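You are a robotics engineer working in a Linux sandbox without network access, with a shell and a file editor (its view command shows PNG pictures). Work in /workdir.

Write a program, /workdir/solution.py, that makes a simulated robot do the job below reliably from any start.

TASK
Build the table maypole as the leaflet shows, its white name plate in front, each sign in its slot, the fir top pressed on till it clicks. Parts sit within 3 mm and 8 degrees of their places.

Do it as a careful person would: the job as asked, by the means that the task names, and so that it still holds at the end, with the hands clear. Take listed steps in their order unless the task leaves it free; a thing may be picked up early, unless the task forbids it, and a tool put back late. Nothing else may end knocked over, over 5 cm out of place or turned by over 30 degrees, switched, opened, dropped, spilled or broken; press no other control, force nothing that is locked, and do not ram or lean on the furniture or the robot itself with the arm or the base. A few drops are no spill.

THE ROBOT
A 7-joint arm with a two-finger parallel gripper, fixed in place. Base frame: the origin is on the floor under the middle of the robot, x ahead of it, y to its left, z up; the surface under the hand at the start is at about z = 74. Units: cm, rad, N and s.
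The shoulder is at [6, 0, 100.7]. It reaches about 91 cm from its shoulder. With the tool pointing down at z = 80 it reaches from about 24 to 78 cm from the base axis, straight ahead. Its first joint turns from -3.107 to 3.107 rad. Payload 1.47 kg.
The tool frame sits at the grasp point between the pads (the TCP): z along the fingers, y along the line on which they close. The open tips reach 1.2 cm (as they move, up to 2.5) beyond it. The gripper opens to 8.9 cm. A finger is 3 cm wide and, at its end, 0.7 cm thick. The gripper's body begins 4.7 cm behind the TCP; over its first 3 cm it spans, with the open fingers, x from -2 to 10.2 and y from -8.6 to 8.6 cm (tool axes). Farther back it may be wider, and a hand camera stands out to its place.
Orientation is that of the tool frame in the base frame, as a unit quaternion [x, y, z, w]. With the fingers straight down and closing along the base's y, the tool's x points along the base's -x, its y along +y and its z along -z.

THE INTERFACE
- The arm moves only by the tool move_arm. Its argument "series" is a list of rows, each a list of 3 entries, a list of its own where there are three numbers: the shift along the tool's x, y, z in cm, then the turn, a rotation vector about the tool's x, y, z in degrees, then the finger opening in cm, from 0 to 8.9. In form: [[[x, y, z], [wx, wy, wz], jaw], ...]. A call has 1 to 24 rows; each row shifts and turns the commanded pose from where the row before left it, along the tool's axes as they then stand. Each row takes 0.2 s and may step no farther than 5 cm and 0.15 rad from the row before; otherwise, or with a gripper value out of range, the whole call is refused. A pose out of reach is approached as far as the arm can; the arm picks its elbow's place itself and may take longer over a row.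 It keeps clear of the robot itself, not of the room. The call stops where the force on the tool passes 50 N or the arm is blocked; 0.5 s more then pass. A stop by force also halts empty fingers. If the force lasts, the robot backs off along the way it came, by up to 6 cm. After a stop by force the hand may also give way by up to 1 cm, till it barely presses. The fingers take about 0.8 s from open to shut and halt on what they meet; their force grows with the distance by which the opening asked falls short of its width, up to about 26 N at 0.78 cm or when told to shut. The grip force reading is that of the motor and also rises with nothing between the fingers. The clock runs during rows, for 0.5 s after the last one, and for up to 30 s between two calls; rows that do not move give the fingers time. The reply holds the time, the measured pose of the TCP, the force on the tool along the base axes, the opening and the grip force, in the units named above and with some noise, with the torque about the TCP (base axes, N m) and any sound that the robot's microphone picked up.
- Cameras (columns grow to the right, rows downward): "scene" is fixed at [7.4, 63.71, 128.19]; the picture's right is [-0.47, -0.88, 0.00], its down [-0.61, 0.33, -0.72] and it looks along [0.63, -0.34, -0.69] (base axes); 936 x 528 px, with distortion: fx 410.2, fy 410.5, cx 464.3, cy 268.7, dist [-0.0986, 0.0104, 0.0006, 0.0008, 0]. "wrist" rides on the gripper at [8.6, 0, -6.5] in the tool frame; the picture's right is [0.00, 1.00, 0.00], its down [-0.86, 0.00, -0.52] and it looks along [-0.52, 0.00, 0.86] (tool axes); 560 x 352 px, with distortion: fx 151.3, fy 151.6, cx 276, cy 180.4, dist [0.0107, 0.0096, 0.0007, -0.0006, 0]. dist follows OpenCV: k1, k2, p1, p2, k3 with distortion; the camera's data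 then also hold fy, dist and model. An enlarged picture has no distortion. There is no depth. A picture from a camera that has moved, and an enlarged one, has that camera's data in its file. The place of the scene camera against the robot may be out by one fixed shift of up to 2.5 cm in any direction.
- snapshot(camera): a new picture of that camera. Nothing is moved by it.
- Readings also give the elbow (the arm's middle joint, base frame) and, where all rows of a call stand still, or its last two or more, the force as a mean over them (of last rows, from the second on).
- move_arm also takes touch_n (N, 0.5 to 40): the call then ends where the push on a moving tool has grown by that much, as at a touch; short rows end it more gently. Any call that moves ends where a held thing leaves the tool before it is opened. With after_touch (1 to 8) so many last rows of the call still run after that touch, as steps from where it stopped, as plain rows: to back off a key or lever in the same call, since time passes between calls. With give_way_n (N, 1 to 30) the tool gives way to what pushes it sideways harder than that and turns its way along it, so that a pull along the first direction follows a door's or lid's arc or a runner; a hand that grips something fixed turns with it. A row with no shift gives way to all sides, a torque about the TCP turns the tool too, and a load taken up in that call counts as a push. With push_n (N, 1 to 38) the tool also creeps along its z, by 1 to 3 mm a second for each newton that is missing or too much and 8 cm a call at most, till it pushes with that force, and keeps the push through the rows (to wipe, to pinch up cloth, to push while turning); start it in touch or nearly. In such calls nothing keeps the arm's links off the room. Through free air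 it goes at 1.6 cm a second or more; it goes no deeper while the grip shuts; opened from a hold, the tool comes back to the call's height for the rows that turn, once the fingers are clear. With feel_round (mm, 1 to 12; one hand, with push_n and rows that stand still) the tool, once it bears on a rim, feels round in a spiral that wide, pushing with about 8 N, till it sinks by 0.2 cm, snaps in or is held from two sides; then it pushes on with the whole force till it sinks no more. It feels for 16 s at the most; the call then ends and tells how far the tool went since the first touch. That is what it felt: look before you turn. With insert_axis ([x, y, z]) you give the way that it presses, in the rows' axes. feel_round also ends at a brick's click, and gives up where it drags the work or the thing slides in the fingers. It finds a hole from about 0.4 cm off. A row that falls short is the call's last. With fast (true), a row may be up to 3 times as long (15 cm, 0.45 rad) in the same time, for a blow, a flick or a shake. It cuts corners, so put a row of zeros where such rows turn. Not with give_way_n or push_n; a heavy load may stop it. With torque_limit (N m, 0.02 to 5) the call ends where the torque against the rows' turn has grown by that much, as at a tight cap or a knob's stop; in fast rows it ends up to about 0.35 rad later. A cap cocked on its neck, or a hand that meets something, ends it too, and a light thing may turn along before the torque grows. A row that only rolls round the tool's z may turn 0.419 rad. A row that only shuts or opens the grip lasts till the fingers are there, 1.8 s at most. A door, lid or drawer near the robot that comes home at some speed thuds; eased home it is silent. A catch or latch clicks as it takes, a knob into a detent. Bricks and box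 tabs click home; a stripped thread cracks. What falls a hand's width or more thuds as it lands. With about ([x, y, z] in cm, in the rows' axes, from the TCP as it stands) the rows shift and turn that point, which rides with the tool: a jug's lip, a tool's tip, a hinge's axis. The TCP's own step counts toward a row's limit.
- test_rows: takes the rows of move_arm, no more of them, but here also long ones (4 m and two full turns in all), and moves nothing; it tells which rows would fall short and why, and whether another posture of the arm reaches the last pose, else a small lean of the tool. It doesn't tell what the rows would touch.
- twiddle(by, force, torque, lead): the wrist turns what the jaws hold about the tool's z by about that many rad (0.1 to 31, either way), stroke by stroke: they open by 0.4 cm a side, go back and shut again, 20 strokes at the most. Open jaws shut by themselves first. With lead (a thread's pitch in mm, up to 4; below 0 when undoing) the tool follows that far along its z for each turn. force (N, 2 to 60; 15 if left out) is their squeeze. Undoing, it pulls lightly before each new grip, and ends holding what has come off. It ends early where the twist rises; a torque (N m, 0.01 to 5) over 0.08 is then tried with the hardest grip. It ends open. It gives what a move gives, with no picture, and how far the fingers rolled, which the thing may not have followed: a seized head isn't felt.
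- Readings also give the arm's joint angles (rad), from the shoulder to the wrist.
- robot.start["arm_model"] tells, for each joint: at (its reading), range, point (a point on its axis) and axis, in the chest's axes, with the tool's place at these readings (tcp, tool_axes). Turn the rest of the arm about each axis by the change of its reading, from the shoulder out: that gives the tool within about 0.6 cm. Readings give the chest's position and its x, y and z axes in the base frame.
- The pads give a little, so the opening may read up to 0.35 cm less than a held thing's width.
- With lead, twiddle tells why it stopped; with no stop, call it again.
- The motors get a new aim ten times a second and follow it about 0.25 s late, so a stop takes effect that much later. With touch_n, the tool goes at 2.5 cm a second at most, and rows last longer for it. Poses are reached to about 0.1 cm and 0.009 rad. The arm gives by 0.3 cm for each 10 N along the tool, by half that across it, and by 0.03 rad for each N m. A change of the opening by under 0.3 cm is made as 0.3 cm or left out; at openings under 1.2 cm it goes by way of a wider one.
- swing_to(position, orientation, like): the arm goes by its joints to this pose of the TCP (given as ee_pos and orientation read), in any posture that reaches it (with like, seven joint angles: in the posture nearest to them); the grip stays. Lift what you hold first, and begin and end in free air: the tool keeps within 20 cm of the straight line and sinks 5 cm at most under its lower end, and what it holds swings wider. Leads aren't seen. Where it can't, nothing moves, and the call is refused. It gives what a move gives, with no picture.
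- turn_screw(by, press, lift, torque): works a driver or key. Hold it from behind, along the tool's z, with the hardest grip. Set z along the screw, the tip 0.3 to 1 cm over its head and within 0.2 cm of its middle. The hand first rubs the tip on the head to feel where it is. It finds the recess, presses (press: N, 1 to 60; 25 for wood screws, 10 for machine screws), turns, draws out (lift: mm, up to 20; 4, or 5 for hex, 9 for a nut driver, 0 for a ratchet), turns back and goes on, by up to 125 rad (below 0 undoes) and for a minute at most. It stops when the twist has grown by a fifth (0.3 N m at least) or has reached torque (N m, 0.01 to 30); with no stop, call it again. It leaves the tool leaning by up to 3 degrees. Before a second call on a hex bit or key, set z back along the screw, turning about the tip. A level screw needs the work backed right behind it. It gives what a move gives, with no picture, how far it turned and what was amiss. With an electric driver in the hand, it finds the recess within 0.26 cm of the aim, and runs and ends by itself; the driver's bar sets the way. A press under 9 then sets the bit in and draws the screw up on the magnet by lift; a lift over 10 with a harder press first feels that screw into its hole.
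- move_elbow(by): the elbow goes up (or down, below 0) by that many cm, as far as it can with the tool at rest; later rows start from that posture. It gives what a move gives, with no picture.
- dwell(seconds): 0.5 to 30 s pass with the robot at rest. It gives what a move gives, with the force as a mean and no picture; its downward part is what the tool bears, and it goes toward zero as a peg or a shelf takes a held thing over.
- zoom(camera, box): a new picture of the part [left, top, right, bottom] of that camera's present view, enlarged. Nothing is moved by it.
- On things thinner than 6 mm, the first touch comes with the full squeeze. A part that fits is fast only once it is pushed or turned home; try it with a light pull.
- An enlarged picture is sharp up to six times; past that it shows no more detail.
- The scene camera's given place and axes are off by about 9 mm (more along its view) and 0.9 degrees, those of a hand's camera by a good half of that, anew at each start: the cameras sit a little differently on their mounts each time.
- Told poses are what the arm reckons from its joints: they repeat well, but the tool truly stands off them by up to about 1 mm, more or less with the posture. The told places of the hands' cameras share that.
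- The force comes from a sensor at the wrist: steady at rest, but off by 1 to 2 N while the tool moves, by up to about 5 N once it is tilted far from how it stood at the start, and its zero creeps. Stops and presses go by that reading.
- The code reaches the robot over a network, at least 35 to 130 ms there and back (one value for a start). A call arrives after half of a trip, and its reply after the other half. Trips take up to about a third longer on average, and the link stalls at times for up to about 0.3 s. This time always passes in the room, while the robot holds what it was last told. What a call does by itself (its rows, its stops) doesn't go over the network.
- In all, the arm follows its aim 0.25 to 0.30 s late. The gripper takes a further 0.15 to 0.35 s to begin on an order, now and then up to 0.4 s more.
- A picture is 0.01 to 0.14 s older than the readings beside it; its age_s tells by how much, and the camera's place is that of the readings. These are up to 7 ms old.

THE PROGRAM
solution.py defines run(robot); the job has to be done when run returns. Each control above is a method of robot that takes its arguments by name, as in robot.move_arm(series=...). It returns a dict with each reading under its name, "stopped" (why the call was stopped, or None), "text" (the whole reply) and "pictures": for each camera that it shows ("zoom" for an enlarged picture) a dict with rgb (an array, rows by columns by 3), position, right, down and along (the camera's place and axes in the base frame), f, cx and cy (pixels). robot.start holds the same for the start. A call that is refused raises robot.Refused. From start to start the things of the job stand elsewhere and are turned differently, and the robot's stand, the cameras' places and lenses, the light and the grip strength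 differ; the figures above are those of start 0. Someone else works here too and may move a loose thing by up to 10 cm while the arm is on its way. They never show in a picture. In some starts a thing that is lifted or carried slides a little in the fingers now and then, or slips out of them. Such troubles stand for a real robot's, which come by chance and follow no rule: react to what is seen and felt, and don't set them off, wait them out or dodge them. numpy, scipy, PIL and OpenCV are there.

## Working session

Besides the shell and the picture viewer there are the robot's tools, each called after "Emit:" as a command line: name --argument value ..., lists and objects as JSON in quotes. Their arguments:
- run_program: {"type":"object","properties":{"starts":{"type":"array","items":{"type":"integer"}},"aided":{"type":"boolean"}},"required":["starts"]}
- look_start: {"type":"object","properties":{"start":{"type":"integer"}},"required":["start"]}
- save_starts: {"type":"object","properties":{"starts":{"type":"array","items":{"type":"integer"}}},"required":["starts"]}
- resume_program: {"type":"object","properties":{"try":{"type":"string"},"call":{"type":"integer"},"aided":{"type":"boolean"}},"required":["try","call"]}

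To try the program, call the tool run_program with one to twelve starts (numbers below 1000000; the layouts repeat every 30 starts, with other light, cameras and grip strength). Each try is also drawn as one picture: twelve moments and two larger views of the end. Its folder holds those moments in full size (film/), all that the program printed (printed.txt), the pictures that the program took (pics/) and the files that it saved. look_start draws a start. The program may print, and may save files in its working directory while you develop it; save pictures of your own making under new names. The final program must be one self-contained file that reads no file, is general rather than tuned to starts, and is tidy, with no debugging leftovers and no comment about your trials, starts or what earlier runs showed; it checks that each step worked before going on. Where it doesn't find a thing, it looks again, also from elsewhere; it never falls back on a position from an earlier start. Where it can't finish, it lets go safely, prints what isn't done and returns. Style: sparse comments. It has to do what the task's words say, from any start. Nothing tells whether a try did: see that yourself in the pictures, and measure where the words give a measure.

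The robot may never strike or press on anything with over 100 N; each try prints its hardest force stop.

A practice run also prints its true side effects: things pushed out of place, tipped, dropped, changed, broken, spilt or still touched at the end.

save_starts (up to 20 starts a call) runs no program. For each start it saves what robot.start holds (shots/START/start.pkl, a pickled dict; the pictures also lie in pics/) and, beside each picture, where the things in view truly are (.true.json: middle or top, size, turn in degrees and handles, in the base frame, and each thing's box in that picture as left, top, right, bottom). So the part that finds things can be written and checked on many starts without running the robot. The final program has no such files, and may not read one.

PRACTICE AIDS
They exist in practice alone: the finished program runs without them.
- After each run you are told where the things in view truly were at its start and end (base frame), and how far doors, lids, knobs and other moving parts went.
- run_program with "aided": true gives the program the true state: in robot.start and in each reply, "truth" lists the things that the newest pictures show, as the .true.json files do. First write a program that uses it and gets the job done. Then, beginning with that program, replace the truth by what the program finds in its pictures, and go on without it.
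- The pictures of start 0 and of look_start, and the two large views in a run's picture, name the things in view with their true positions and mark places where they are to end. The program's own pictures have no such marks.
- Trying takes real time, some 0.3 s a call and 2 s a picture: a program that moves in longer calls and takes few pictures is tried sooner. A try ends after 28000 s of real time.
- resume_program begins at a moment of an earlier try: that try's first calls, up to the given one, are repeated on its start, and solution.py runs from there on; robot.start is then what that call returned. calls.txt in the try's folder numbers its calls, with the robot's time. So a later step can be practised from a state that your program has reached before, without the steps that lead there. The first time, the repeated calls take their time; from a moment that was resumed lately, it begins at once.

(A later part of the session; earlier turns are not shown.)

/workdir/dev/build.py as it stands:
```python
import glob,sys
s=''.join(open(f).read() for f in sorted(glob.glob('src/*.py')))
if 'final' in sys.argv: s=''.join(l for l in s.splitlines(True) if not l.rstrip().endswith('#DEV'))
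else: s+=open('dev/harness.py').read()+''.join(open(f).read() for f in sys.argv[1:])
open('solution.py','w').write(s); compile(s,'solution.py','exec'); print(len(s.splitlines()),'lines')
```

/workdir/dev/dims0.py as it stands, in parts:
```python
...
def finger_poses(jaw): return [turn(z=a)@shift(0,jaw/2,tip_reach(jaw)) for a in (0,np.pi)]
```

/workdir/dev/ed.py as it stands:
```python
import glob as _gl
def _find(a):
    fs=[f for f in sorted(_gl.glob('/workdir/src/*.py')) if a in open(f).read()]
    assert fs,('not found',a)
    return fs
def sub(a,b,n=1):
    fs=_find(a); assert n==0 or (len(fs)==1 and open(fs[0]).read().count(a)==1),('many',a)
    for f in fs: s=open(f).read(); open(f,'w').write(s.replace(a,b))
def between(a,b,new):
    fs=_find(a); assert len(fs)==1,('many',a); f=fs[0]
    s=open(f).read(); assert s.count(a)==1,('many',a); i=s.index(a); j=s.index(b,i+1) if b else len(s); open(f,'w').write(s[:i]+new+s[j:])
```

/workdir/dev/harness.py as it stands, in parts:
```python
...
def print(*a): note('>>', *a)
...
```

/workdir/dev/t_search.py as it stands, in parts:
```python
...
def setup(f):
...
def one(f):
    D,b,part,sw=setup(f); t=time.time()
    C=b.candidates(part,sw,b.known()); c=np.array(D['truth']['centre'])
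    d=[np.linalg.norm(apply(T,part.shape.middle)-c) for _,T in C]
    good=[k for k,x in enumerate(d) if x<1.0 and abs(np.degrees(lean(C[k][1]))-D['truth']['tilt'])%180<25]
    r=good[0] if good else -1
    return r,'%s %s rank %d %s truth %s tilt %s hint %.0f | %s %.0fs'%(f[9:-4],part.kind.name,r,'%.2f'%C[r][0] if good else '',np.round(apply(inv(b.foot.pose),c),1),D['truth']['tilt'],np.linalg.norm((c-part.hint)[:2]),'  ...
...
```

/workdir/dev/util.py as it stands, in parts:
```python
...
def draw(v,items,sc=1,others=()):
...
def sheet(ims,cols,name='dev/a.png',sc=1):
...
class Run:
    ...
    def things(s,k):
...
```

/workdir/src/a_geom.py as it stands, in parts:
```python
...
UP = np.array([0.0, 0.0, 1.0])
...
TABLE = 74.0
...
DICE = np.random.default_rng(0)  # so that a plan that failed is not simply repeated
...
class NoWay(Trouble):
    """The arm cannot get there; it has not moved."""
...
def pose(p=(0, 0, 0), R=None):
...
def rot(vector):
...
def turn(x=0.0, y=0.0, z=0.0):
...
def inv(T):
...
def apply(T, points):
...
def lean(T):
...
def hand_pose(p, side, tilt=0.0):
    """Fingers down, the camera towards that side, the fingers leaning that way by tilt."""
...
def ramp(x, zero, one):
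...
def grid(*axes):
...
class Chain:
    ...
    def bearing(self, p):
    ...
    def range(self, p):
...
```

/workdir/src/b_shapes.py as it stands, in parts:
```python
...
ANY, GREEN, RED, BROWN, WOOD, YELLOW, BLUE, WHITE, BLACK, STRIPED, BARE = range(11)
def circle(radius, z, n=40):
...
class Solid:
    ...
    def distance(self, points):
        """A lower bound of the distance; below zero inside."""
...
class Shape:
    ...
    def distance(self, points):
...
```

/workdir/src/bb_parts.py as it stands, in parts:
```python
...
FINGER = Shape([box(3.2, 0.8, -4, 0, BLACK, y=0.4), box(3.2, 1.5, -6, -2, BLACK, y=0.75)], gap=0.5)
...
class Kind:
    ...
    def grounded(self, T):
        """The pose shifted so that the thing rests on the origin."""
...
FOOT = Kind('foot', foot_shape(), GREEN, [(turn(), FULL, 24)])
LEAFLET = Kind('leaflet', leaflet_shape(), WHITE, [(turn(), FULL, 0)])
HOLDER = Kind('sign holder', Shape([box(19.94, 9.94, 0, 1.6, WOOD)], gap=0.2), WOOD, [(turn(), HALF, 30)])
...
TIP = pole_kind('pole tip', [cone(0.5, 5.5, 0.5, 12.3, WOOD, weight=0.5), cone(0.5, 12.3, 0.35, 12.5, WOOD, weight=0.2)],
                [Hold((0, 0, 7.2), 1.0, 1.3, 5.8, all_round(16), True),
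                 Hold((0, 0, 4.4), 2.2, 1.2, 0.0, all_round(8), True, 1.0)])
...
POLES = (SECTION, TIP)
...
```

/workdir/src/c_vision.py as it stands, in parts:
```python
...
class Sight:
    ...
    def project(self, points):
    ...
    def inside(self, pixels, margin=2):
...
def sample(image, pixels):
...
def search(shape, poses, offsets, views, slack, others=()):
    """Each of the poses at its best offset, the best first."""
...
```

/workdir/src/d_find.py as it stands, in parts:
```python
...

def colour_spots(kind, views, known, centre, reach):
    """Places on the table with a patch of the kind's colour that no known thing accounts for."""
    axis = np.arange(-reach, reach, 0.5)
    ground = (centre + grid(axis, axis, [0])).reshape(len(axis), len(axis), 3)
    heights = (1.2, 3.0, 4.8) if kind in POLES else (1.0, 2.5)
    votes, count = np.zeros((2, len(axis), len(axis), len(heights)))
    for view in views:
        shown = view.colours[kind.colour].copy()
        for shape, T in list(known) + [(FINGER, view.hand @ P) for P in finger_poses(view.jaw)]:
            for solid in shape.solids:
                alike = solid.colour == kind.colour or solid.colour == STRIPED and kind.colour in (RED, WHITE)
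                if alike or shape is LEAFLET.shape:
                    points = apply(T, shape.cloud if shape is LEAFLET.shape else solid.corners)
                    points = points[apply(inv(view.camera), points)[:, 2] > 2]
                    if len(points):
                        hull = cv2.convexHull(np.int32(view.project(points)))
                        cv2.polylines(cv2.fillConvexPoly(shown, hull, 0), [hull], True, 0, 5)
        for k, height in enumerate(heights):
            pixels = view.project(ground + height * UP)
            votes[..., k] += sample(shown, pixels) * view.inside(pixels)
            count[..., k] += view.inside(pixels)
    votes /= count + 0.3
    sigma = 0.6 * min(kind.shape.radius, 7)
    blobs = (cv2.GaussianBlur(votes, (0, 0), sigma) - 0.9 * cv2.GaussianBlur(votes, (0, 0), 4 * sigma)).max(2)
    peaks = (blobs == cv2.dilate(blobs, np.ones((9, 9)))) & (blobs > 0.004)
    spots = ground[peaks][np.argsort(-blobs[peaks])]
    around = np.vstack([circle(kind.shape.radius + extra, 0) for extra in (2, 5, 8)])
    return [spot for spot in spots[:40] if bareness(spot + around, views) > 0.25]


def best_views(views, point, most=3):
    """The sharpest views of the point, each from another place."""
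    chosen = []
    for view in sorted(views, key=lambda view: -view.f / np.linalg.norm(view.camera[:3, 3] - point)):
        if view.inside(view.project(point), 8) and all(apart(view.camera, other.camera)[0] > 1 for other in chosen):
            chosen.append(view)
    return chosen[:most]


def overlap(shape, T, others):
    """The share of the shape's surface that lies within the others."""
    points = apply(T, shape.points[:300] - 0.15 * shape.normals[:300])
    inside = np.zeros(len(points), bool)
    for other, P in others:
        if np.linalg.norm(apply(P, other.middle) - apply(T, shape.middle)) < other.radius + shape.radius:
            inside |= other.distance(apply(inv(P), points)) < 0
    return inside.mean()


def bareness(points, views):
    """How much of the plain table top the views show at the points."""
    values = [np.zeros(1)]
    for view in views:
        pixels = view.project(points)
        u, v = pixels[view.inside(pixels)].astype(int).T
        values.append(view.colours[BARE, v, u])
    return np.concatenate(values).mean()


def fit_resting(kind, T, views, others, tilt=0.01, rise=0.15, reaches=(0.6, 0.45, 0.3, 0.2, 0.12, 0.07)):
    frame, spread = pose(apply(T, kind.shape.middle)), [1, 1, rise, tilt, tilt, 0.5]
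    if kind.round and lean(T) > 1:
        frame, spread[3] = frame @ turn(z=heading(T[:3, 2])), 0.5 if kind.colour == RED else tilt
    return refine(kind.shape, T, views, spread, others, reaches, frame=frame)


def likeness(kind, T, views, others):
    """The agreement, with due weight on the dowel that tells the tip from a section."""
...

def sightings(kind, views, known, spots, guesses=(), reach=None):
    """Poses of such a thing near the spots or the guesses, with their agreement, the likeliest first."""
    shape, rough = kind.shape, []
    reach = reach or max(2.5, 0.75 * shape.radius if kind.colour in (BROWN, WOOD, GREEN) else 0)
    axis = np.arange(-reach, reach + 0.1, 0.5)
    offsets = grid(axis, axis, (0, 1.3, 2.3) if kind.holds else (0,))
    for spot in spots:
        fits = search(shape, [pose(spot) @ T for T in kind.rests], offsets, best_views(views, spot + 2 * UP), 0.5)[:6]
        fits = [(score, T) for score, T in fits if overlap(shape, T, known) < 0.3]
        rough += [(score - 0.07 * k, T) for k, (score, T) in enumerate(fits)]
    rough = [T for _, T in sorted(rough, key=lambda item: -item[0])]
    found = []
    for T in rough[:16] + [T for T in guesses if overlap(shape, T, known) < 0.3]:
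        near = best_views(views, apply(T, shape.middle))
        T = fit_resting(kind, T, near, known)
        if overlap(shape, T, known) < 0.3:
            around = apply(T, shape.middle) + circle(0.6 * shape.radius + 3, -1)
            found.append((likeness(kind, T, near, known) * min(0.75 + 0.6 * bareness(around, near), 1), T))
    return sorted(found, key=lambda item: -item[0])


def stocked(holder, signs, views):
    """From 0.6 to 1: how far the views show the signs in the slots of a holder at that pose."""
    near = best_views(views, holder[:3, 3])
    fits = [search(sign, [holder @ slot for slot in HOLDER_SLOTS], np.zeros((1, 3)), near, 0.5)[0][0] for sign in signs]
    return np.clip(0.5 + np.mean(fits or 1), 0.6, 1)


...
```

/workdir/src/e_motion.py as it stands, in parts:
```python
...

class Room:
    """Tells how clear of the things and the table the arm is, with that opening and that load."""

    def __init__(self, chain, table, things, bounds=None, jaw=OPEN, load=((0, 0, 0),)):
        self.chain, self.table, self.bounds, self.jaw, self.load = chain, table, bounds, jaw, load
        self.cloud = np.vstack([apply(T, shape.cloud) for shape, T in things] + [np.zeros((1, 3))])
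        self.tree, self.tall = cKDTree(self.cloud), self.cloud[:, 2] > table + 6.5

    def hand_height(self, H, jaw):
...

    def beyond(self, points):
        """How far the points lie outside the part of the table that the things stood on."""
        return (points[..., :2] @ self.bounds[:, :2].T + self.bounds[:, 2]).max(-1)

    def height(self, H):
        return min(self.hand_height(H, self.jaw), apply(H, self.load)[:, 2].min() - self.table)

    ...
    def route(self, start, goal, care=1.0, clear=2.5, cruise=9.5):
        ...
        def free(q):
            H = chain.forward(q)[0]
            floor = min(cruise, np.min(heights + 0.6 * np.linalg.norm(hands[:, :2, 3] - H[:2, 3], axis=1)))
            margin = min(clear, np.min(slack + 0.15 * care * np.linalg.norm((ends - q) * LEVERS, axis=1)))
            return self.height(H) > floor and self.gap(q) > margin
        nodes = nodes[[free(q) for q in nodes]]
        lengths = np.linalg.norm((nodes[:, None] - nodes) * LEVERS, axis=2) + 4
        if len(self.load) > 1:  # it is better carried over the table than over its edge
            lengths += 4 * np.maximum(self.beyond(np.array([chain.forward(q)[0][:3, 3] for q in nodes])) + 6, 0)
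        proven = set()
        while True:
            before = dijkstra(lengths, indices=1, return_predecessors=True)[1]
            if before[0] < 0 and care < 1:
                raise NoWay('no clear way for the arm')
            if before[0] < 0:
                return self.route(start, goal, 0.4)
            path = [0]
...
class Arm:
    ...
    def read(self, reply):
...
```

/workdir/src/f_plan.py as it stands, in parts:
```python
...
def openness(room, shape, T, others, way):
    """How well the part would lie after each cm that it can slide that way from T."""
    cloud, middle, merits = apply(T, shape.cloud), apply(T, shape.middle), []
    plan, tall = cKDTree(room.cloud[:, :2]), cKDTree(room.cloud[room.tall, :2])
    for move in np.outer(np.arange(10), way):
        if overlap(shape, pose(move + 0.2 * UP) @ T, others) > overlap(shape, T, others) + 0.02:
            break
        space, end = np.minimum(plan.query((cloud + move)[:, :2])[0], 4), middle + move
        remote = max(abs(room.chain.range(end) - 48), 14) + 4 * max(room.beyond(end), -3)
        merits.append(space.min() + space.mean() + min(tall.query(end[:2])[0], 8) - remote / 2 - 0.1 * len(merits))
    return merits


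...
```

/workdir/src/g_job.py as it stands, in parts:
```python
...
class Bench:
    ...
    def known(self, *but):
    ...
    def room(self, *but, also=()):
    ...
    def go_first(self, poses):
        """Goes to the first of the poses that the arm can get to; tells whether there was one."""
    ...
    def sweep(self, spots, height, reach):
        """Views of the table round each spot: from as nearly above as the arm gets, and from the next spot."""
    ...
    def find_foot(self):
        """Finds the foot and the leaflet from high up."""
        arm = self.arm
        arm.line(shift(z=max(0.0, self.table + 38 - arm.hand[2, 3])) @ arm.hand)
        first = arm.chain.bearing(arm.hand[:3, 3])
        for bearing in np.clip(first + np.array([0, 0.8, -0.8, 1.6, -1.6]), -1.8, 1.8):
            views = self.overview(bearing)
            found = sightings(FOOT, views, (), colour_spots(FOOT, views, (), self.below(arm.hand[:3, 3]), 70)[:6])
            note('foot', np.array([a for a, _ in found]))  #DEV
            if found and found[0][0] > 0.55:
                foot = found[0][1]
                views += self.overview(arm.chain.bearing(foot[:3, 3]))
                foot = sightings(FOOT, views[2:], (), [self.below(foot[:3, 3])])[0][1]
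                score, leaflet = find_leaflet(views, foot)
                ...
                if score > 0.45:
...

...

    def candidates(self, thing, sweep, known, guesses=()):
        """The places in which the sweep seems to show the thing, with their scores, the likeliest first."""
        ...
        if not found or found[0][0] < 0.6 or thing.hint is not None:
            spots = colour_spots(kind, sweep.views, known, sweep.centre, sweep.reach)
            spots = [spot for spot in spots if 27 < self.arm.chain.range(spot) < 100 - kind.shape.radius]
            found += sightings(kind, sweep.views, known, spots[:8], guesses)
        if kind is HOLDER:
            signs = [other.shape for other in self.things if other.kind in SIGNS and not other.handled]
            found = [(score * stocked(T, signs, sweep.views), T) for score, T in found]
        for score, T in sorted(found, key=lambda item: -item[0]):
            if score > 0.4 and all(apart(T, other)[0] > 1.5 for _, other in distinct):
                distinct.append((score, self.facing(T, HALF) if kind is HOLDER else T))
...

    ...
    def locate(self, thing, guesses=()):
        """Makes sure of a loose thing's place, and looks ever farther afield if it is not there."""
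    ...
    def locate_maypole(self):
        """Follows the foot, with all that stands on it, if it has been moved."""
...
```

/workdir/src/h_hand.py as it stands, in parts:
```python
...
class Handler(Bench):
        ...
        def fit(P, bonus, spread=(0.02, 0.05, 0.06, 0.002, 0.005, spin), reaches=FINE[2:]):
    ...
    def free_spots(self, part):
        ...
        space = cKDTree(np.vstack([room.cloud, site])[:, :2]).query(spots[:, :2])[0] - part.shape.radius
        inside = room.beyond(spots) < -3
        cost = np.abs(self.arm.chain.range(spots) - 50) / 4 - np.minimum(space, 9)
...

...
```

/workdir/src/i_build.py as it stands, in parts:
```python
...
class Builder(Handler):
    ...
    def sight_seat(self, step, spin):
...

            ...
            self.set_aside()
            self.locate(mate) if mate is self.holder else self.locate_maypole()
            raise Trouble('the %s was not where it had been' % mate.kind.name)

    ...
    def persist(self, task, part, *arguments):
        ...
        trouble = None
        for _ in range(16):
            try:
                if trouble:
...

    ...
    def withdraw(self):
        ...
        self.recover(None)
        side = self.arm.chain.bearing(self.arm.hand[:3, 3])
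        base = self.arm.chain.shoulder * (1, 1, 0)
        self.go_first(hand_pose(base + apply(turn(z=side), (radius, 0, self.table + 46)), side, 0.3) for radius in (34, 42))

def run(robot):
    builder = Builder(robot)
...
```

View /workdir/dev/a.png

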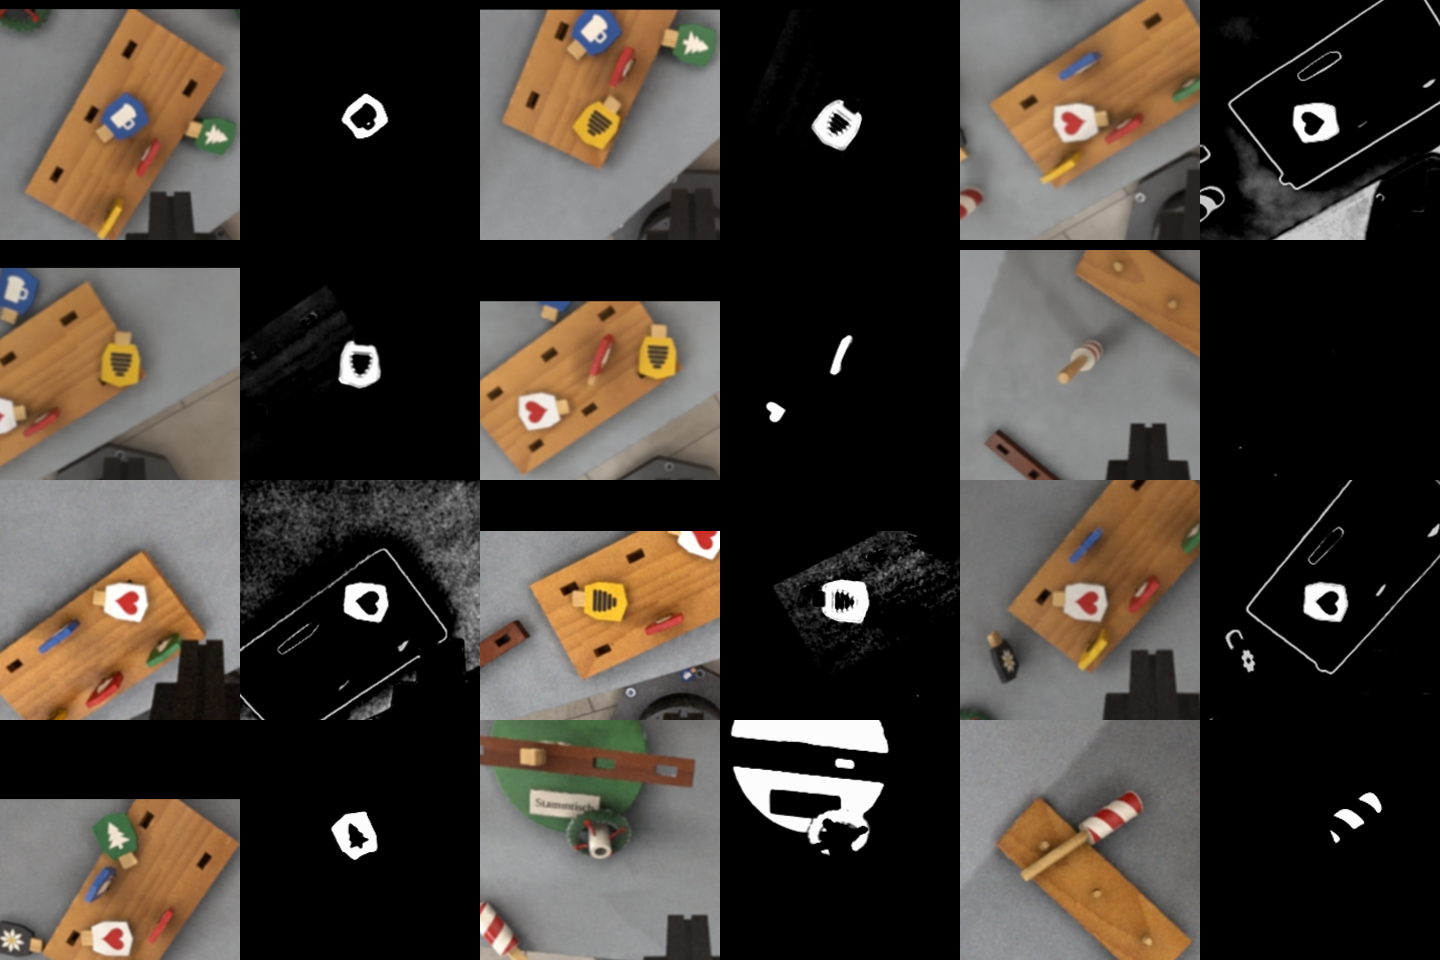

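```bash
cd /workdir && cat > /tmp/e.py <<'EOF'
exec(open('dev/ed.py').read())
between('def colour_spots(','def best_views(','''def colour_spots(kind, colour, views, known, centre, reach):
    """Places on the table with a patch of that colour and the kind's size that no known thing accounts for."""
    axis = np.arange(-reach, reach, 0.5)
    ground = (centre + grid(axis, axis, [0])).reshape(len(axis), len(axis), 3)
    heights = (1.2, 3.0, 4.8, 8.0)[:4 if colour == WOOD else 3] if kind in POLES else (1.0, 2.5)
    votes, count = np.zeros((2, len(axis), len(axis), len(heights)))
    for view in views:
        shown = view.colours[colour].copy()
        for shape, T in list(known) + [(FINGER, view.hand @ P) for P in finger_poses(view.jaw)]:
            for solid in shape.solids:
                alike = solid.colour == colour or solid.colour == STRIPED and colour in (RED, WHITE)
                if alike or shape is LEAFLET.shape:
                    points = apply(T, shape.cloud if shape is LEAFLET.shape else solid.corners)
                    points = points[apply(inv(view.camera), points)[:, 2] > 2]
                    if len(points):
                        hull = cv2.convexHull(np.int32(view.project(points)))
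                        cv2.polylines(cv2.fillConvexPoly(shown, hull, 0), [hull], True, 0, 5)
        for k, height in enumerate(heights):
            pixels = view.project(ground + height * UP)
            votes[..., k] += sample(shown, pixels) * view.inside(pixels)
            count[..., k] += view.inside(pixels)
    votes /= count + 0.3
    sigma = 0.6 * min(kind.shape.radius, 7) if colour == kind.colour else 1.5
    blobs = (cv2.GaussianBlur(votes, (0, 0), sigma) - 0.9 * cv2.GaussianBlur(votes, (0, 0), 4 * sigma)).max(2)
    peaks = (blobs == cv2.dilate(blobs, np.ones((9, 9)))) & (blobs > 0.004)
    spots = ground[peaks][np.argsort(-blobs[peaks])]
    around = np.vstack([circle(kind.shape.radius + extra, 0) for extra in (2, 5, 8)])
    return [spot for spot in spots[:40] if bareness(spot + around, views, known) > 0.25]


''')
between('def bareness(','def fit_resting(','''def bareness(points, views, known):
    """How much the views show at the points of the plain table top, or of known things that stand on it."""
    values, taken = [np.zeros(1)], np.zeros(len(points), bool)
    for shape, T in known:
        taken |= shape.solids[0].distance(apply(inv(T), points) * (1, 1, 0) + 0.3 * UP) < (lean(T) < 0.2) - 0.9
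    for view in views:
        pixels = view.project(points)
        seen = view.inside(pixels)
        u, v = pixels[seen].astype(int).T
        values.append(np.maximum(view.colours[BARE, v, u], taken[seen]))
    return np.concatenate(values).mean()


''')
sub('''    for shape, T in known:
        taken |= shape.solids[0].distance(apply(inv(T), points) * (1, 1, 0) + 0.3 * UP) < (lean(T) < 0.2) - 0.9
''','''    for shape, T in known:
        if lean(T) < 0.2:
            taken |= shape.solids[0].distance(apply(inv(T), points) * (1, 1, 0) + 0.3 * UP) < 0
''')
between('def sightings(','def stocked(','''def rough_fits(kind, rests, views, known, spot):
    """Each of the rests at its best place near the spot, with its score, the best first."""
    reach = max(2.5, 0.75 * kind.shape.radius if kind.colour in (BROWN, WOOD, GREEN) or kind is TIP else 0)
    axis = np.arange(-reach, reach + 0.1, 0.5)
    offsets = grid(axis, axis, (0, 1.3, 2.3) if kind.holds else (0,))
    return search(kind.shape, [pose(spot) @ T for T in rests], offsets, best_views(views, spot + 2 * UP), 0.5)


def leanings(kind, views, known, spot):
    """Poses near the spot in which such a thing might be leaning on another."""
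    shape, axis = kind.shape, np.arange(-0.6, 0.7, 0.3)
    rests = [kind.grounded(pose(R=R)) for R in Rotation.from_quat(DICE.normal(size=(300, 4))).as_matrix()]
    fits = rough_fits(kind, rests, views, known, spot)
    for spread, count in ((0.2, 8), (0.1, 4)):
        best = list(itertools.islice((T for _, T in fits if overlap(shape, T, known) < 0.15), count))
        best += [T @ pose(shape.middle, rot(w)) @ pose(-shape.middle) for T in best for w in DICE.normal(0, spread, (10, 3))]
        fits = search(shape, best, grid(axis, axis, axis), best_views(views, spot + 2 * UP), 0.2 + spread, known)
    return [T for _, T in fits[:2]]


def sightings(kind, views, known, spots, guesses=(), tilt=0.01):
    """Poses of such a thing at rest near the spots, or near the guesses, with their agreement, the likeliest first."""
    shape, rough = kind.shape, []
    for spot in spots:
        fits = [fit for fit in rough_fits(kind, kind.rests, views, known, spot)[:6] if overlap(shape, fit[1], known) < 0.3]
        rough += [(score - 0.07 * k, T) for k, (score, T) in enumerate(fits)]
    rough = [T for _, T in sorted(rough, key=lambda item: -item[0])]
    found = []
    for T in rough[:16] + [T for T in guesses if overlap(shape, T, known) < 0.3]:
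        near = best_views(views, apply(T, shape.middle))
        T = fit_resting(kind, T, near, known, tilt)
        if overlap(shape, T, known) < 0.3:
            around = apply(T, shape.middle) + circle(0.6 * shape.radius + 3, -1)
            found.append((likeness(kind, T, near, known) * min(0.75 + 0.6 * bareness(around, near, known), 1), T))
    return sorted(found, key=lambda item: -item[0])


''')
sub("def rough_fits(kind, rests, views, known, spot)","def rough_fits(kind, rests, views, spot)")
sub("rough_fits(kind, rests, views, known, spot)","rough_fits(kind, rests, views, spot)")
sub("rough_fits(kind, kind.rests, views, known, spot)","rough_fits(kind, kind.rests, views, spot)")
sub("colour_spots(FOOT, views, ()","colour_spots(FOOT, GREEN, views, ()")
between('''            spots = colour_spots(kind, sweep.views''','''        if kind is HOLDER:''','''            spots = self.spots(thing, sweep, known)
            found += sightings(kind, sweep.views, known, spots, guesses)
            if thing.hint is not None and kind.holds and max([0] + [score for score, _ in found]) < 0.62:
                nearest = sorted(spots, key=lambda spot: np.linalg.norm(spot - thing.hint))[:4]
                poses = [T for spot in nearest for T in leanings(kind, sweep.views, known, spot)]
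                found += [(score - 0.05, T) for score, T in sightings(kind, sweep.views, known, (), poses, 0.1)]
''')
sub('''    def candidates(self,''','''    def spots(self, thing, sweep, known):
        """Places within reach that show the thing's telling colour or, if it has strayed, one of its others."""
        kind, chosen = thing.kind, []
        others = {solid.colour for solid in kind.shape.solids if thing.hint is not None} - {kind.colour, STRIPED}
        for colour, most in [(kind.colour, 8)] + [(colour, 2) for colour in others]:
            chosen += [spot for spot in colour_spots(kind, colour, sweep.views, known, sweep.centre, sweep.reach)
                       if 27 < self.arm.chain.range(spot) < 100 - kind.shape.radius
                       and all(np.linalg.norm(spot - other) > 3 for other in chosen)][:most]
        return chosen

    def candidates(self,''')
EOF
python3 /tmp/e.py
sed -i "s/if x<1.0 and abs(np.degrees(lean(C\[k\]\[1\]))-D\['truth'\]\['tilt'\])%180<25/if x<(1.6 if part.kind is TIP else 1.0) and abs((np.degrees(lean(C[k][1]))-D['truth']['tilt']+90)%180-90)<25/" dev/t_search.py; time python3 dev/t_search.py all
```

```text
026_start26_290 white heart sign rank -1  truth [34.8 -9.2  1.9] tilt 90 hint 3 | 0.62@28.7/90 0.49@27.7/90 0.48@28.0/90 5s
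76 first 75 missed 1
real	5m54.079s
user	11m37.894s
sys	0m1.272s
```

```bash
cd /workdir && cat > /tmp/v.py <<'EOF'
exec(open('dev/t_search.py').read())
D,b,part,sw=setup('dev/data/%s.pkl'%sys.argv[1]); c=np.array(D['truth']['centre'])
print(c,[ (np.round(s[:2]),round(float(b.room().beyond(s)))) for s in colour_spots(part.kind,part.kind.colour,sw.views,b.known(),sw.centre,sw.reach)])
C=b.candidates(part,sw,b.known())
ims=[]
for v in best_views(sw.views,c)[:2]:
    ims.append(draw(v,[(part.shape,T) for _,T in C[:3]])); ims.append(np.uint8(np.dstack([v.colours[part.kind.colour]]*3)*255))
sheet(ims,2)
EOF
python3 /tmp/v.py 026_start26_290
```

```text
[48.6 22.  75.9] [(array([48., 22.]), -8), (array([47., 40.]), -21), (array([63., -0.]), 14), (array([27., 25.]), 3), (array([31., 21.]), 4), (array([53., -0.]), 14), (array([71., -0.]), 14), (array([47.,  5.]), 8), (array([38., 14.]), 5), (array([35., -0.]), 18), (array([28.,  5.]), 18), (array([69., 31.]), -2), (array([69.,  8.]), 6), (array([63.,  6.]), 7), (array([55.,  9.]), 4), (array([38., 33.]), -10), (array([51., 11.]), 3), (array([44., 26.]), -8), (array([60., 17.]), -3), (array([42., 47.]), -23), (array([67., 20.]), -4), (array([75., 17.]), 4), (array([75., 27.]), 3), (array([31., 39.]), -9), (array([57., 23.]), -9), (array([54., 29.]), -15), (array([27., 37.]), -5), (array([71., 17.]), 0), (array([61., 22.]), -8), (array([66., 16.]), -2), (array([57., 42.]), -14), (array([55., 47.]), -16), (array([46., 32.]), -14)]
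```

View /workdir/dev/a.png

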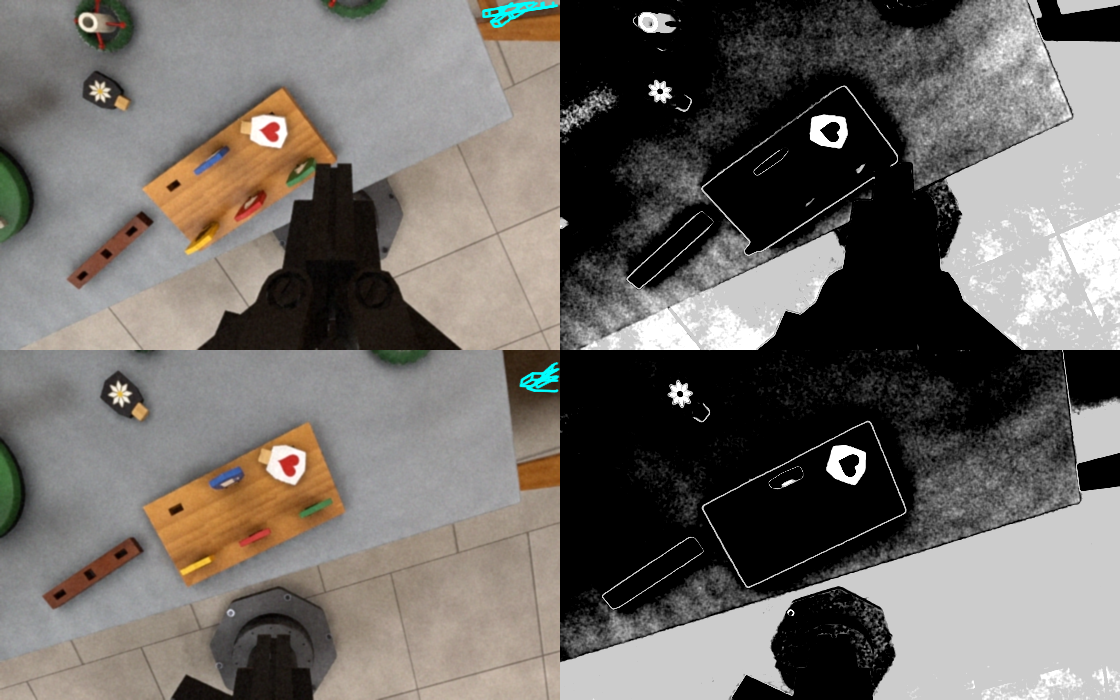

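```bash
cd /workdir && cat > /tmp/v2.py <<'EOF'
exec(open('dev/t_search.py').read())
D,b,part,sw=setup('dev/data/%s.pkl'%sys.argv[1]); c=np.array(D['truth']['centre'])
for s in b.spots(part,sw,b.known()):
    f=rough_fits(part.kind,part.kind.rests,sw.views,s)[:3]
    print(s,[(round(a,2),round(overlap(part.shape,T,b.known()),2)) for a,T in f],[round(a,2) for a,_ in sightings(part.kind,sw.views,b.known(),[s])])
EOF
python3 /tmp/v2.py 026_start26_290 | sed 's/np.float64//g'
```

```text
[48.227 22.292 74.019] [((0.69), (0.53)), ((0.69), (0.53)), ((0.65), (0.53))] []
[46.727 39.792 74.019] [((0.44), (0.15)), ((0.44), (0.16)), ((0.43), (0.15))] [(0.37), (0.33), (0.31), (0.3), (0.28)]
[63.227 -0.208 74.019] [((0.5), (0.0)), ((0.49), (0.0)), ((0.46), (0.0))] [(0.44), (0.44), (0.43), (0.41), (0.41), (0.41)]
[27.227 25.292 74.019] [((0.41), (0.0)), ((0.4), (0.0)), ((0.39), (0.0))] [(0.37), (0.36), (0.36), (0.36), (0.35), (0.35)]
[30.727 21.292 74.019] [((0.47), (0.0)), ((0.45), (0.0)), ((0.45), (0.0))] [(0.47), (0.42), (0.41), (0.41), (0.4), (0.38)]
[52.727 -0.208 74.019] [((0.44), (0.0)), ((0.42), (0.0)), ((0.42), (0.0))] [(0.44), (0.43), (0.41), (0.38), (0.37), (0.35)]
[70.727 -0.208 74.019] [((0.52), (0.0)), ((0.51), (0.0)), ((0.51), (0.0))] [(0.66), (0.62), (0.56), (0.49), (0.48), (0.44)]
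[47.227  5.292 74.019] [((0.41), (0.0)), ((0.4), (0.0)), ((0.4), (0.0))] [(0.38), (0.38), (0.37), (0.36), (0.36), (0.36)]
[65.727  3.292 74.019] [((0.46), (0.0)), ((0.44), (0.0)), ((0.44), (0.0))] [(0.58), (0.44), (0.44), (0.42), (0.42), (0.41)]
[74.727 11.792 74.019] [((0.42), (0.0)), ((0.41), (0.0)), ((0.41), (0.0))] [(0.32), (0.28), (0.27), (0.26), (0.25), (0.24)]
```

```bash
cd /workdir && cat > /tmp/e.py <<'EOF'
exec(open('dev/ed.py').read())
between('def overlap(','def bareness(','''def taken(points, things):
    """Which of the points lie within one of the things."""
    inside, middle = np.zeros(len(points), bool), points.mean(0)
    radius = np.linalg.norm(points - middle, axis=1).max()
    for shape, T in things:
        if np.linalg.norm(apply(T, shape.middle) - middle) < shape.radius + radius:
            inside |= shape.distance(apply(inv(T), points)) < 0
    return inside


def overlap(shape, T, others):
    """The share of the shape's surface that lies within the others."""
    return taken(apply(T, shape.points[:300] - 0.15 * shape.normals[:300]), others).mean()


''')
between('def bareness(','def fit_resting(','''def bareness(points, views, known):
    """How much the views show at the points of the plain table top, or of known things that stand on it."""
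    values, covered = [np.zeros(1)], taken(points * (1, 1, 0) + (TABLE + 0.6) * UP, known)
    for view in views:
        pixels = view.project(points)
        seen = view.inside(pixels)
        u, v = pixels[seen].astype(int).T
        values.append(np.maximum(view.colours[BARE, v, u], covered[seen]))
    return np.concatenate(values).mean()


''')
sub("def rough_fits(kind, rests, views, spot)","def rough_fits(kind, rests, views, known, spot)")
sub("rough_fits(kind, rests, views, spot)","rough_fits(kind, rests, views, known, spot)")
sub('''        fits = [fit for fit in rough_fits(kind, kind.rests, views, spot)[:6] if overlap(shape, fit[1], known) < 0.3]
''','''        fits = rough_fits(kind, kind.rests, views, known, spot)[:6]
        fits = [(score, T) for score, T in fits if overlap(shape, T, known) < 0.3]
''')
sub('''    offsets = grid(axis, axis, (0, 1.3, 2.3) if kind.holds else (0,))
''','''    offsets = grid(axis, axis, (0, 1.15, 1.6, 2.3) if kind.holds else (0,))
    if kind in SIGNS:
        offsets = offsets[~taken(spot + offsets + 0.25 * UP, known) | (offsets[:, 2] > 2)]
''')
sub('''        for score, T in sorted(found, key=lambda item: -item[0]):
            if score > 0.4 and''','''        elif self.bounds is not None:
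            found = [(score - 0.15 * ramp(beyond(self.bounds, T[:3, 3]), 2, 12), T) for score, T in found]
        for score, T in sorted(found, key=lambda item: -item[0]):
            if score > 0.4 and''')
between('''    def beyond(self, points):''','''    def height(self, H)''','')
sub('''class Room:''','''def beyond(bounds, points):
    """How far the points lie outside the part of the table that the things stood on."""
    return (points[..., :2] @ bounds[:, :2].T + bounds[:, 2]).max(-1)


class Room:''')
sub("self.beyond(","beyond(self.bounds, ")
sub("room.beyond(end)","beyond(room.bounds, end)")
sub("room.beyond(spots)","beyond(self.bounds, spots)")
EOF
python3 /tmp/e.py; grep -n "beyond" src/*.py | cut -c1-150;  time python3 dev/t_search.py all
```

```text
src/bb_parts.py:53:    """How far the finger tips stand beyond the TCP."""
src/bb_parts.py:66:# The pads close on point, reach depth beyond it and stay above floor; only a final hold serves to set the part.
src/e_motion.py:17:def beyond(bounds, points):
src/e_motion.py:92:            lengths += 4 * np.maximum(beyond(self.bounds, np.array([chain.forward(q)[0][:3, 3] for q in nodes])) + 6, 0)
src/f_plan.py:140:        remote = max(abs(room.chain.range(end) - 48), 14) + 4 * max(beyond(room.bounds, end), -3)
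src/g_job.py:148:            found = [(score - 0.15 * ramp(beyond(self.bounds, T[:3, 3]), 2, 12), T) for score, T in found]
src/h_hand.py:133:        inside = beyond(self.bounds, spots) < -3
76 first 76 missed 0
real	5m52.144s
user	11m23.039s
sys	0m1.422s
```

```bash
cd /workdir && cat > /tmp/e.py <<'EOF'
exec(open('dev/ed.py').read())
sub("for _ in range(16):\n            try:","for _ in range(28):\n            try:")
between('''        side = self.arm.chain.bearing(self.arm.hand[:3, 3])
        base =''','''def run(robot)''','''        side, base = self.arm.chain.bearing(self.arm.hand[:3, 3]), self.arm.chain.shoulder * (1, 1, 0)
        places = apply(turn(z=side), grid((34, 42, 50), [0], self.table + np.array([46, 52, 40])))
        if not self.go_first(hand_pose(base + p, side, 0.3) for p in places):
            raise NoWay('no clear way for the arm')


''')
sub('''            self.locate(mate) if mate is self.holder else self.locate_maypole()
''','''            if mate is self.holder:
                self.locate(mate)
            else:
                self.locate_maypole()
''')
EOF
python3 /tmp/e.py; python3 dev/build.py
```

```text
2203 lines
```

Emit:
run_program --starts '[40,31,52,54,57,60,62,64,66,78]' --aided true

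```text
start 40: the simulator could not run this start; take another

start 31: the simulator could not run this start; take another

start 52: the program ran to its end; ended at 1569 s after 956 calls; force stops 0; side effects: none; picture: runs/029_start52/film.png
truly, at the start (base frame, cm): striped pole section middle [13.7, 59.5, 79.4], turned 34.0 degrees; long cross arm middle [27.2, 56.5, 74.6], turned 45.0 degrees; striped pole section middle [30.3, 67.2, 75.1], turned 32.0 degrees; short cross arm middle [12.0, 61.0, 74.6], turned -62.0 degrees; striped pole tip middle [33.2, 74.7, 81.4], turned -52.0 degrees; blue stein sign middle [54.8, 23.2, 77.0], turned -44.0 degrees; yellow skep sign middle [45.4, 23.3, 77.0], turned -44.0 degrees; white heart sign middle [59.7, 18.5, 77.0], turned -44.0 degrees; green fir sign middle [55.3, 13.9, 77.0], turned -44.0 degrees; red bell sign middle [50.3, 18.6, 77.0], turned -44.0 degrees; black flower sign middle [49.8, 27.9, 77.0], turned -44.0 degrees; large wreath middle [59.9, 40.2, 75.4], turned 48.0 degrees; small wreath middle [48.3, 38.3, 75.4], turned -33.0 degrees; little fir top middle [61.0, 28.2, 76.8], turned -74.0 degrees; maypole foot middle [41.0, 49.5, 76.1], turned -45.0 degrees
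truly, at the end (base frame, cm): striped pole section middle [41.0, 49.5, 87.3], turned 45.0 degrees; long cross arm middle [41.0, 49.5, 82.5], turned 135.0 degrees; striped pole section middle [41.0, 49.5, 80.6], turned 45.0 degrees; short cross arm middle [41.1, 49.5, 89.2], turned -44.0 degrees; striped pole tip middle [41.0, 49.5, 96.0], turned -45.0 degrees; blue stein sign middle [34.7, 55.8, 84.5], turned -44.0 degrees; yellow skep sign middle [37.7, 52.8, 84.5], turned -44.0 degrees; white heart sign middle [44.3, 46.3, 84.5], turned -45.0 degrees; green fir sign middle [47.3, 43.2, 84.5], turned -45.0 degrees; red bell sign middle [37.8, 52.7, 91.2], turned -44.0 degrees; black flower sign middle [44.3, 46.3, 91.2], turned -45.0 degrees; large wreath middle [41.1, 49.5, 96.7], turned 45.0 degrees; small wreath middle [41.0, 49.5, 99.5], turned -45.0 degrees; little fir top middle [41.0, 49.5, 103.8], turned -50.0 degrees

start 54: the program did not end by itself; ended at 66 s after 50 calls; force stops 0; side effects: none; picture: runs/029_start54/film.png
truly, at the start (base frame, cm): striped pole section middle [45.8, 44.7, 78.2], turned 121.0 degrees; long cross arm middle [27.9, 38.2, 74.6], turned 53.0 degrees; striped pole section middle [20.9, 40.8, 78.2], turned -86.0 degrees; short cross arm middle [17.2, 44.6, 74.6], turned 49.0 degrees; striped pole tip middle [23.2, 63.8, 81.4], turned -60.0 degrees; blue stein sign middle [57.6, 9.0, 77.0], turned -43.0 degrees; yellow skep sign middle [48.3, 9.0, 77.0], turned -43.0 degrees; white heart sign middle [62.6, 4.4, 77.0], turned -43.0 degrees; green fir sign middle [58.2, -0.3, 77.0], turned -43.0 degrees; red bell sign middle [53.2, 4.4, 77.0], turned -43.0 degrees; black flower sign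 middle [52.6, 13.7, 77.0], turned -43.0 degrees; large wreath middle [61.3, 28.9, 75.4], turned -94.0 degrees; small wreath middle [37.5, 17.4, 75.4], turned 45.0 degrees; little fir top middle [71.6, 13.2, 75.3], turned -38.0 degrees; sign holder middle [55.4, 6.7, 74.8], turned -43.0 degrees; maypole foot middle [41.0, 35.4, 76.1], turned -45.0 degrees
truly, at the end (base frame, cm): striped pole section middle [45.8, 44.7, 78.2], turned 121.0 degrees; long cross arm middle [27.9, 38.2, 74.6], turned 53.0 degrees; striped pole section middle [20.9, 40.8, 78.2], turned -86.0 degrees; short cross arm middle [17.2, 44.6, 74.6], turned 49.0 degrees; striped pole tip middle [23.2, 63.8, 81.4], turned -60.0 degrees; blue stein sign middle [57.6, 9.0, 77.0], turned -43.0 degrees; yellow skep sign middle [48.3, 9.0, 77.0], turned -43.0 degrees; white heart sign middle [62.6, 4.4, 77.0], turned -43.0 degrees; green fir sign middle [58.2, -0.3, 77.0], turned -43.0 degrees; red bell sign middle [53.2, 4.4, 77.0], turned -43.0 degrees; black flower sign middle [52.6, 13.7, 77.0], turned -43.0 degrees; large wreath middle [61.3, 28.9, 75.4], turned -94.0 degrees; small wreath middle [37.5, 17.4, 75.4], turned 45.0 degrees; little fir top middle [71.6, 13.2, 75.3], turned -38.0 degrees; leaflet middle [67.2, 54.1, 87.3], turned -40.0 degrees; maypole foot middle [41.0, 35.4, 76.1], turned -45.0 degrees

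start 57: the program ran to its end; ended at 1502 s after 941 calls; force stops 0; side effects: none; picture: runs/029_start57/film.png
truly, at the start (base frame, cm): striped pole section middle [49.7, 50.4, 78.2], turned 92.0 degrees; long cross arm middle [15.5, 62.5, 74.6], turned 139.0 degrees; striped pole section middle [34.4, 73.7, 78.2], turned -128.0 degrees; short cross arm middle [28.8, 35.1, 74.6], turned 174.0 degrees; striped pole tip middle [27.9, 64.7, 81.4], turned -30.0 degrees; blue stein sign middle [58.9, 24.0, 77.0], turned -55.0 degrees; yellow skep sign middle [49.7, 25.8, 77.0], turned -55.0 degrees; white heart sign middle [62.8, 18.4, 77.0], turned -55.0 degrees; green fir sign middle [57.6, 14.7, 77.0], turned -55.0 degrees; red bell sign middle [53.6, 20.3, 77.0], turned -55.0 degrees; black flower sign middle [54.9, 29.5, 77.0], turned -55.0 degrees; large wreath middle [66.0, 35.6, 75.4], turned 53.0 degrees; small wreath middle [45.9, 13.5, 75.4], turned -46.0 degrees; little fir top middle [76.7, 32.4, 75.3], turned 23.0 degrees; maypole foot middle [37.5, 46.0, 76.1], turned -45.0 degrees; sign holder middle [56.2, 22.1, 74.8], turned -55.0 degrees
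truly, at the end (base frame, cm): striped pole section middle [37.5, 46.0, 87.3], turned 45.0 degrees; long cross arm middle [37.4, 46.0, 82.5], turned 135.0 degrees; striped pole section middle [37.5, 46.0, 80.6], turned 45.0 degrees; short cross arm middle [37.5, 46.0, 89.2], turned -45.0 degrees; striped pole tip middle [37.5, 46.0, 96.0], turned -45.0 degrees; blue stein sign middle [31.0, 52.3, 84.5], turned -44.0 degrees; yellow skep sign middle [34.2, 49.2, 84.5], turned -43.0 degrees; white heart sign middle [40.8, 42.8, 84.5], turned -45.0 degrees; green fir sign middle [43.8, 39.7, 84.5], turned -45.0 degrees; red bell sign middle [34.3, 49.2, 91.2], turned -43.0 degrees; black flower sign middle [40.8, 42.7, 91.2], turned -45.0 degrees; large wreath middle [37.6, 46.0, 96.7], turned 45.0 degrees; small wreath middle [37.5, 46.0, 99.5], turned -45.0 degrees; little fir top middle [37.5, 46.0, 103.8], turned -2.0 degrees

start 60: the program ran to its end; ended at 1558 s after 912 calls; force stops 0; side effects: none; picture: runs/029_start60/film.png
truly, at the start (base frame, cm): striped pole section middle [21.5, 80.0, 78.2], turned 86.0 degrees; long cross arm middle [26.3, 59.0, 74.6], turned 107.0 degrees; striped pole section middle [16.0, 52.2, 78.2], turned 22.0 degrees; short cross arm middle [16.4, 43.6, 74.6], turned -76.0 degrees; striped pole tip middle [37.4, 63.7, 81.4], turned -43.0 degrees; blue stein sign middle [53.8, 17.1, 77.0], turned -34.0 degrees; yellow skep sign middle [44.6, 15.6, 77.0], turned -34.0 degrees; white heart sign middle [59.4, 13.3, 77.0], turned -34.0 degrees; green fir sign middle [55.8, 8.0, 77.0], turned -34.0 degrees; red bell sign middle [50.2, 11.8, 77.0], turned -34.0 degrees; black flower sign middle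 [48.2, 20.9, 77.0], turned -34.0 degrees; large wreath middle [56.8, 33.8, 75.4], turned -154.0 degrees; small wreath middle [68.0, 15.1, 75.4], turned -121.0 degrees; little fir top middle [76.7, 24.9, 75.3], turned 128.0 degrees; maypole foot middle [41.0, 42.4, 76.1], turned -45.0 degrees; sign holder middle [52.0, 14.4, 74.8], turned -34.0 degrees
truly, at the end (base frame, cm): striped pole section middle [41.0, 42.4, 80.6], turned 135.0 degrees; long cross arm middle [41.0, 42.4, 82.5], turned 135.0 degrees; striped pole section middle [41.1, 42.4, 87.3], turned -45.0 degrees; short cross arm middle [41.1, 42.4, 89.2], turned -45.0 degrees; striped pole tip middle [41.1, 42.4, 96.0], turned -45.0 degrees; blue stein sign middle [34.7, 48.7, 84.5], turned -44.0 degrees; yellow skep sign middle [37.8, 45.6, 84.5], turned -44.0 degrees; white heart sign middle [44.3, 39.2, 84.5], turned -45.0 degrees; green fir sign middle [47.4, 36.1, 84.5], turned -45.0 degrees; red bell sign middle [37.9, 45.7, 91.2], turned -44.0 degrees; black flower sign middle [44.3, 39.2, 91.2], turned -45.0 degrees; large wreath middle [41.1, 42.4, 96.7], turned -135.0 degrees; small wreath middle [41.1, 42.5, 99.5], turned -45.0 degrees; little fir top middle [41.1, 42.4, 103.8], turned -16.0 degrees

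start 62: the simulator could not run this start; take another

start 64: the program ran to its end; ended at 1416 s after 883 calls; force stops 0; side effects: none; picture: runs/029_start64/film.png
truly, at the start (base frame, cm): striped pole section middle [11.3, 43.0, 79.4], turned 61.0 degrees; long cross arm middle [9.8, 43.8, 74.6], turned -46.0 degrees; striped pole section middle [26.7, 58.3, 78.2], turned 163.0 degrees; short cross arm middle [23.3, 47.6, 74.6], turned -130.0 degrees; striped pole tip middle [23.7, 69.7, 81.4], turned -59.0 degrees; blue stein sign middle [51.3, 25.4, 77.0], turned -71.0 degrees; yellow skep sign middle [43.0, 29.7, 77.0], turned -71.0 degrees; white heart sign middle [53.5, 19.0, 77.0], turned -71.0 degrees; green fir sign middle [47.5, 16.9, 77.0], turned -71.0 degrees; red bell sign middle [45.2, 23.3, 77.0], turned -71.0 degrees; black flower sign middle [49.1, 31.8, 77.0], turned -71.0 degrees; large wreath middle [76.5, 27.3, 75.4], turned 49.0 degrees; small wreath middle [39.0, 13.8, 75.4], turned -114.0 degrees; little fir top middle [62.6, 17.4, 75.3], turned 29.0 degrees; maypole foot middle [33.9, 42.4, 76.1], turned -45.0 degrees; leaflet middle [55.9, 49.0, 87.3], turned -39.0 degrees
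truly, at the end (base frame, cm): striped pole section middle [33.9, 42.4, 80.6], turned 45.0 degrees; long cross arm middle [34.0, 42.4, 82.5], turned -45.0 degrees; striped pole section middle [34.0, 42.4, 87.3], turned 136.0 degrees; short cross arm middle [33.9, 42.4, 89.2], turned -44.0 degrees; striped pole tip middle [34.0, 42.4, 96.0], turned -44.0 degrees; blue stein sign middle [27.7, 48.8, 84.5], turned -45.0 degrees; yellow skep sign middle [30.7, 45.7, 84.5], turned -46.0 degrees; white heart sign middle [37.2, 39.1, 84.5], turned -46.0 degrees; green fir sign middle [40.3, 36.0, 84.5], turned -46.0 degrees; red bell sign middle [30.7, 45.6, 91.2], turned -45.0 degrees; black flower sign middle [37.2, 39.2, 91.2], turned -45.0 degrees; large wreath middle [34.0, 42.4, 96.7], turned 40.0 degrees; small wreath middle [34.0, 42.4, 99.5], turned -44.0 degrees; little fir top middle [34.0, 42.4, 103.8], turned 134.0 degrees

start 66: the program ran to its end; ended at 1175 s after 725 calls; force stops 0; side effects: none; picture: runs/029_start66/film.png
truly, at the start (base frame, cm): striped pole section middle [60.7, 33.6, 78.2], turned -107.0 degrees; long cross arm middle [38.5, 66.2, 74.6], turned -55.0 degrees; short cross arm middle [38.6, 46.5, 74.6], turned -171.0 degrees; striped pole tip middle [52.8, 68.9, 81.4], turned -90.0 degrees; blue stein sign middle [41.3, 14.1, 77.0], turned -110.0 degrees; yellow skep sign middle [37.6, 22.7, 77.0], turned -110.0 degrees; white heart sign middle [38.9, 7.7, 77.0], turned -110.0 degrees; green fir sign middle [32.9, 9.9, 77.0], turned -110.0 degrees; red bell sign middle [35.3, 16.3, 77.0], turned -110.0 degrees; black flower sign middle [43.6, 20.5, 77.0], turned -110.0 degrees; large wreath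 middle [57.0, 18.5, 75.4], turned 163.0 degrees; small wreath middle [75.0, -8.9, 75.4], turned 145.0 degrees; little fir top middle [58.2, 8.1, 76.8], turned -54.0 degrees; sign holder middle [38.3, 15.2, 74.8], turned -110.0 degrees; maypole foot middle [49.0, 36.0, 76.1], turned -90.0 degrees
truly, at the end (base frame, cm): striped pole section middle [49.1, 36.0, 87.3], turned -180.0 degrees; long cross arm middle [49.0, 36.0, 82.5], turned -90.0 degrees; striped pole section middle [49.0, 36.0, 80.6], turned 90.0 degrees; short cross arm middle [49.1, 36.0, 89.2], turned 90.0 degrees; striped pole tip middle [49.0, 36.0, 96.0], turned -180.0 degrees; blue stein sign middle [49.1, 45.0, 84.5], turned -90.0 degrees; yellow skep sign middle [49.1, 40.6, 84.5], turned -90.0 degrees; white heart sign middle [49.0, 31.4, 84.5], turned -91.0 degrees; green fir sign middle [49.0, 27.1, 84.5], turned -90.0 degrees; red bell sign middle [49.1, 40.7, 91.2], turned -89.0 degrees; black flower sign middle [49.1, 31.5, 91.2], turned -89.0 degrees; large wreath middle [57.0, 18.5, 75.4], turned 163.0 degrees; small wreath middle [75.0, -8.9, 75.4], turned 145.0 degrees; little fir top middle [58.2, 8.1, 76.8], turned -54.0 degrees

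start 78: the simulator could not run this start; take another
```

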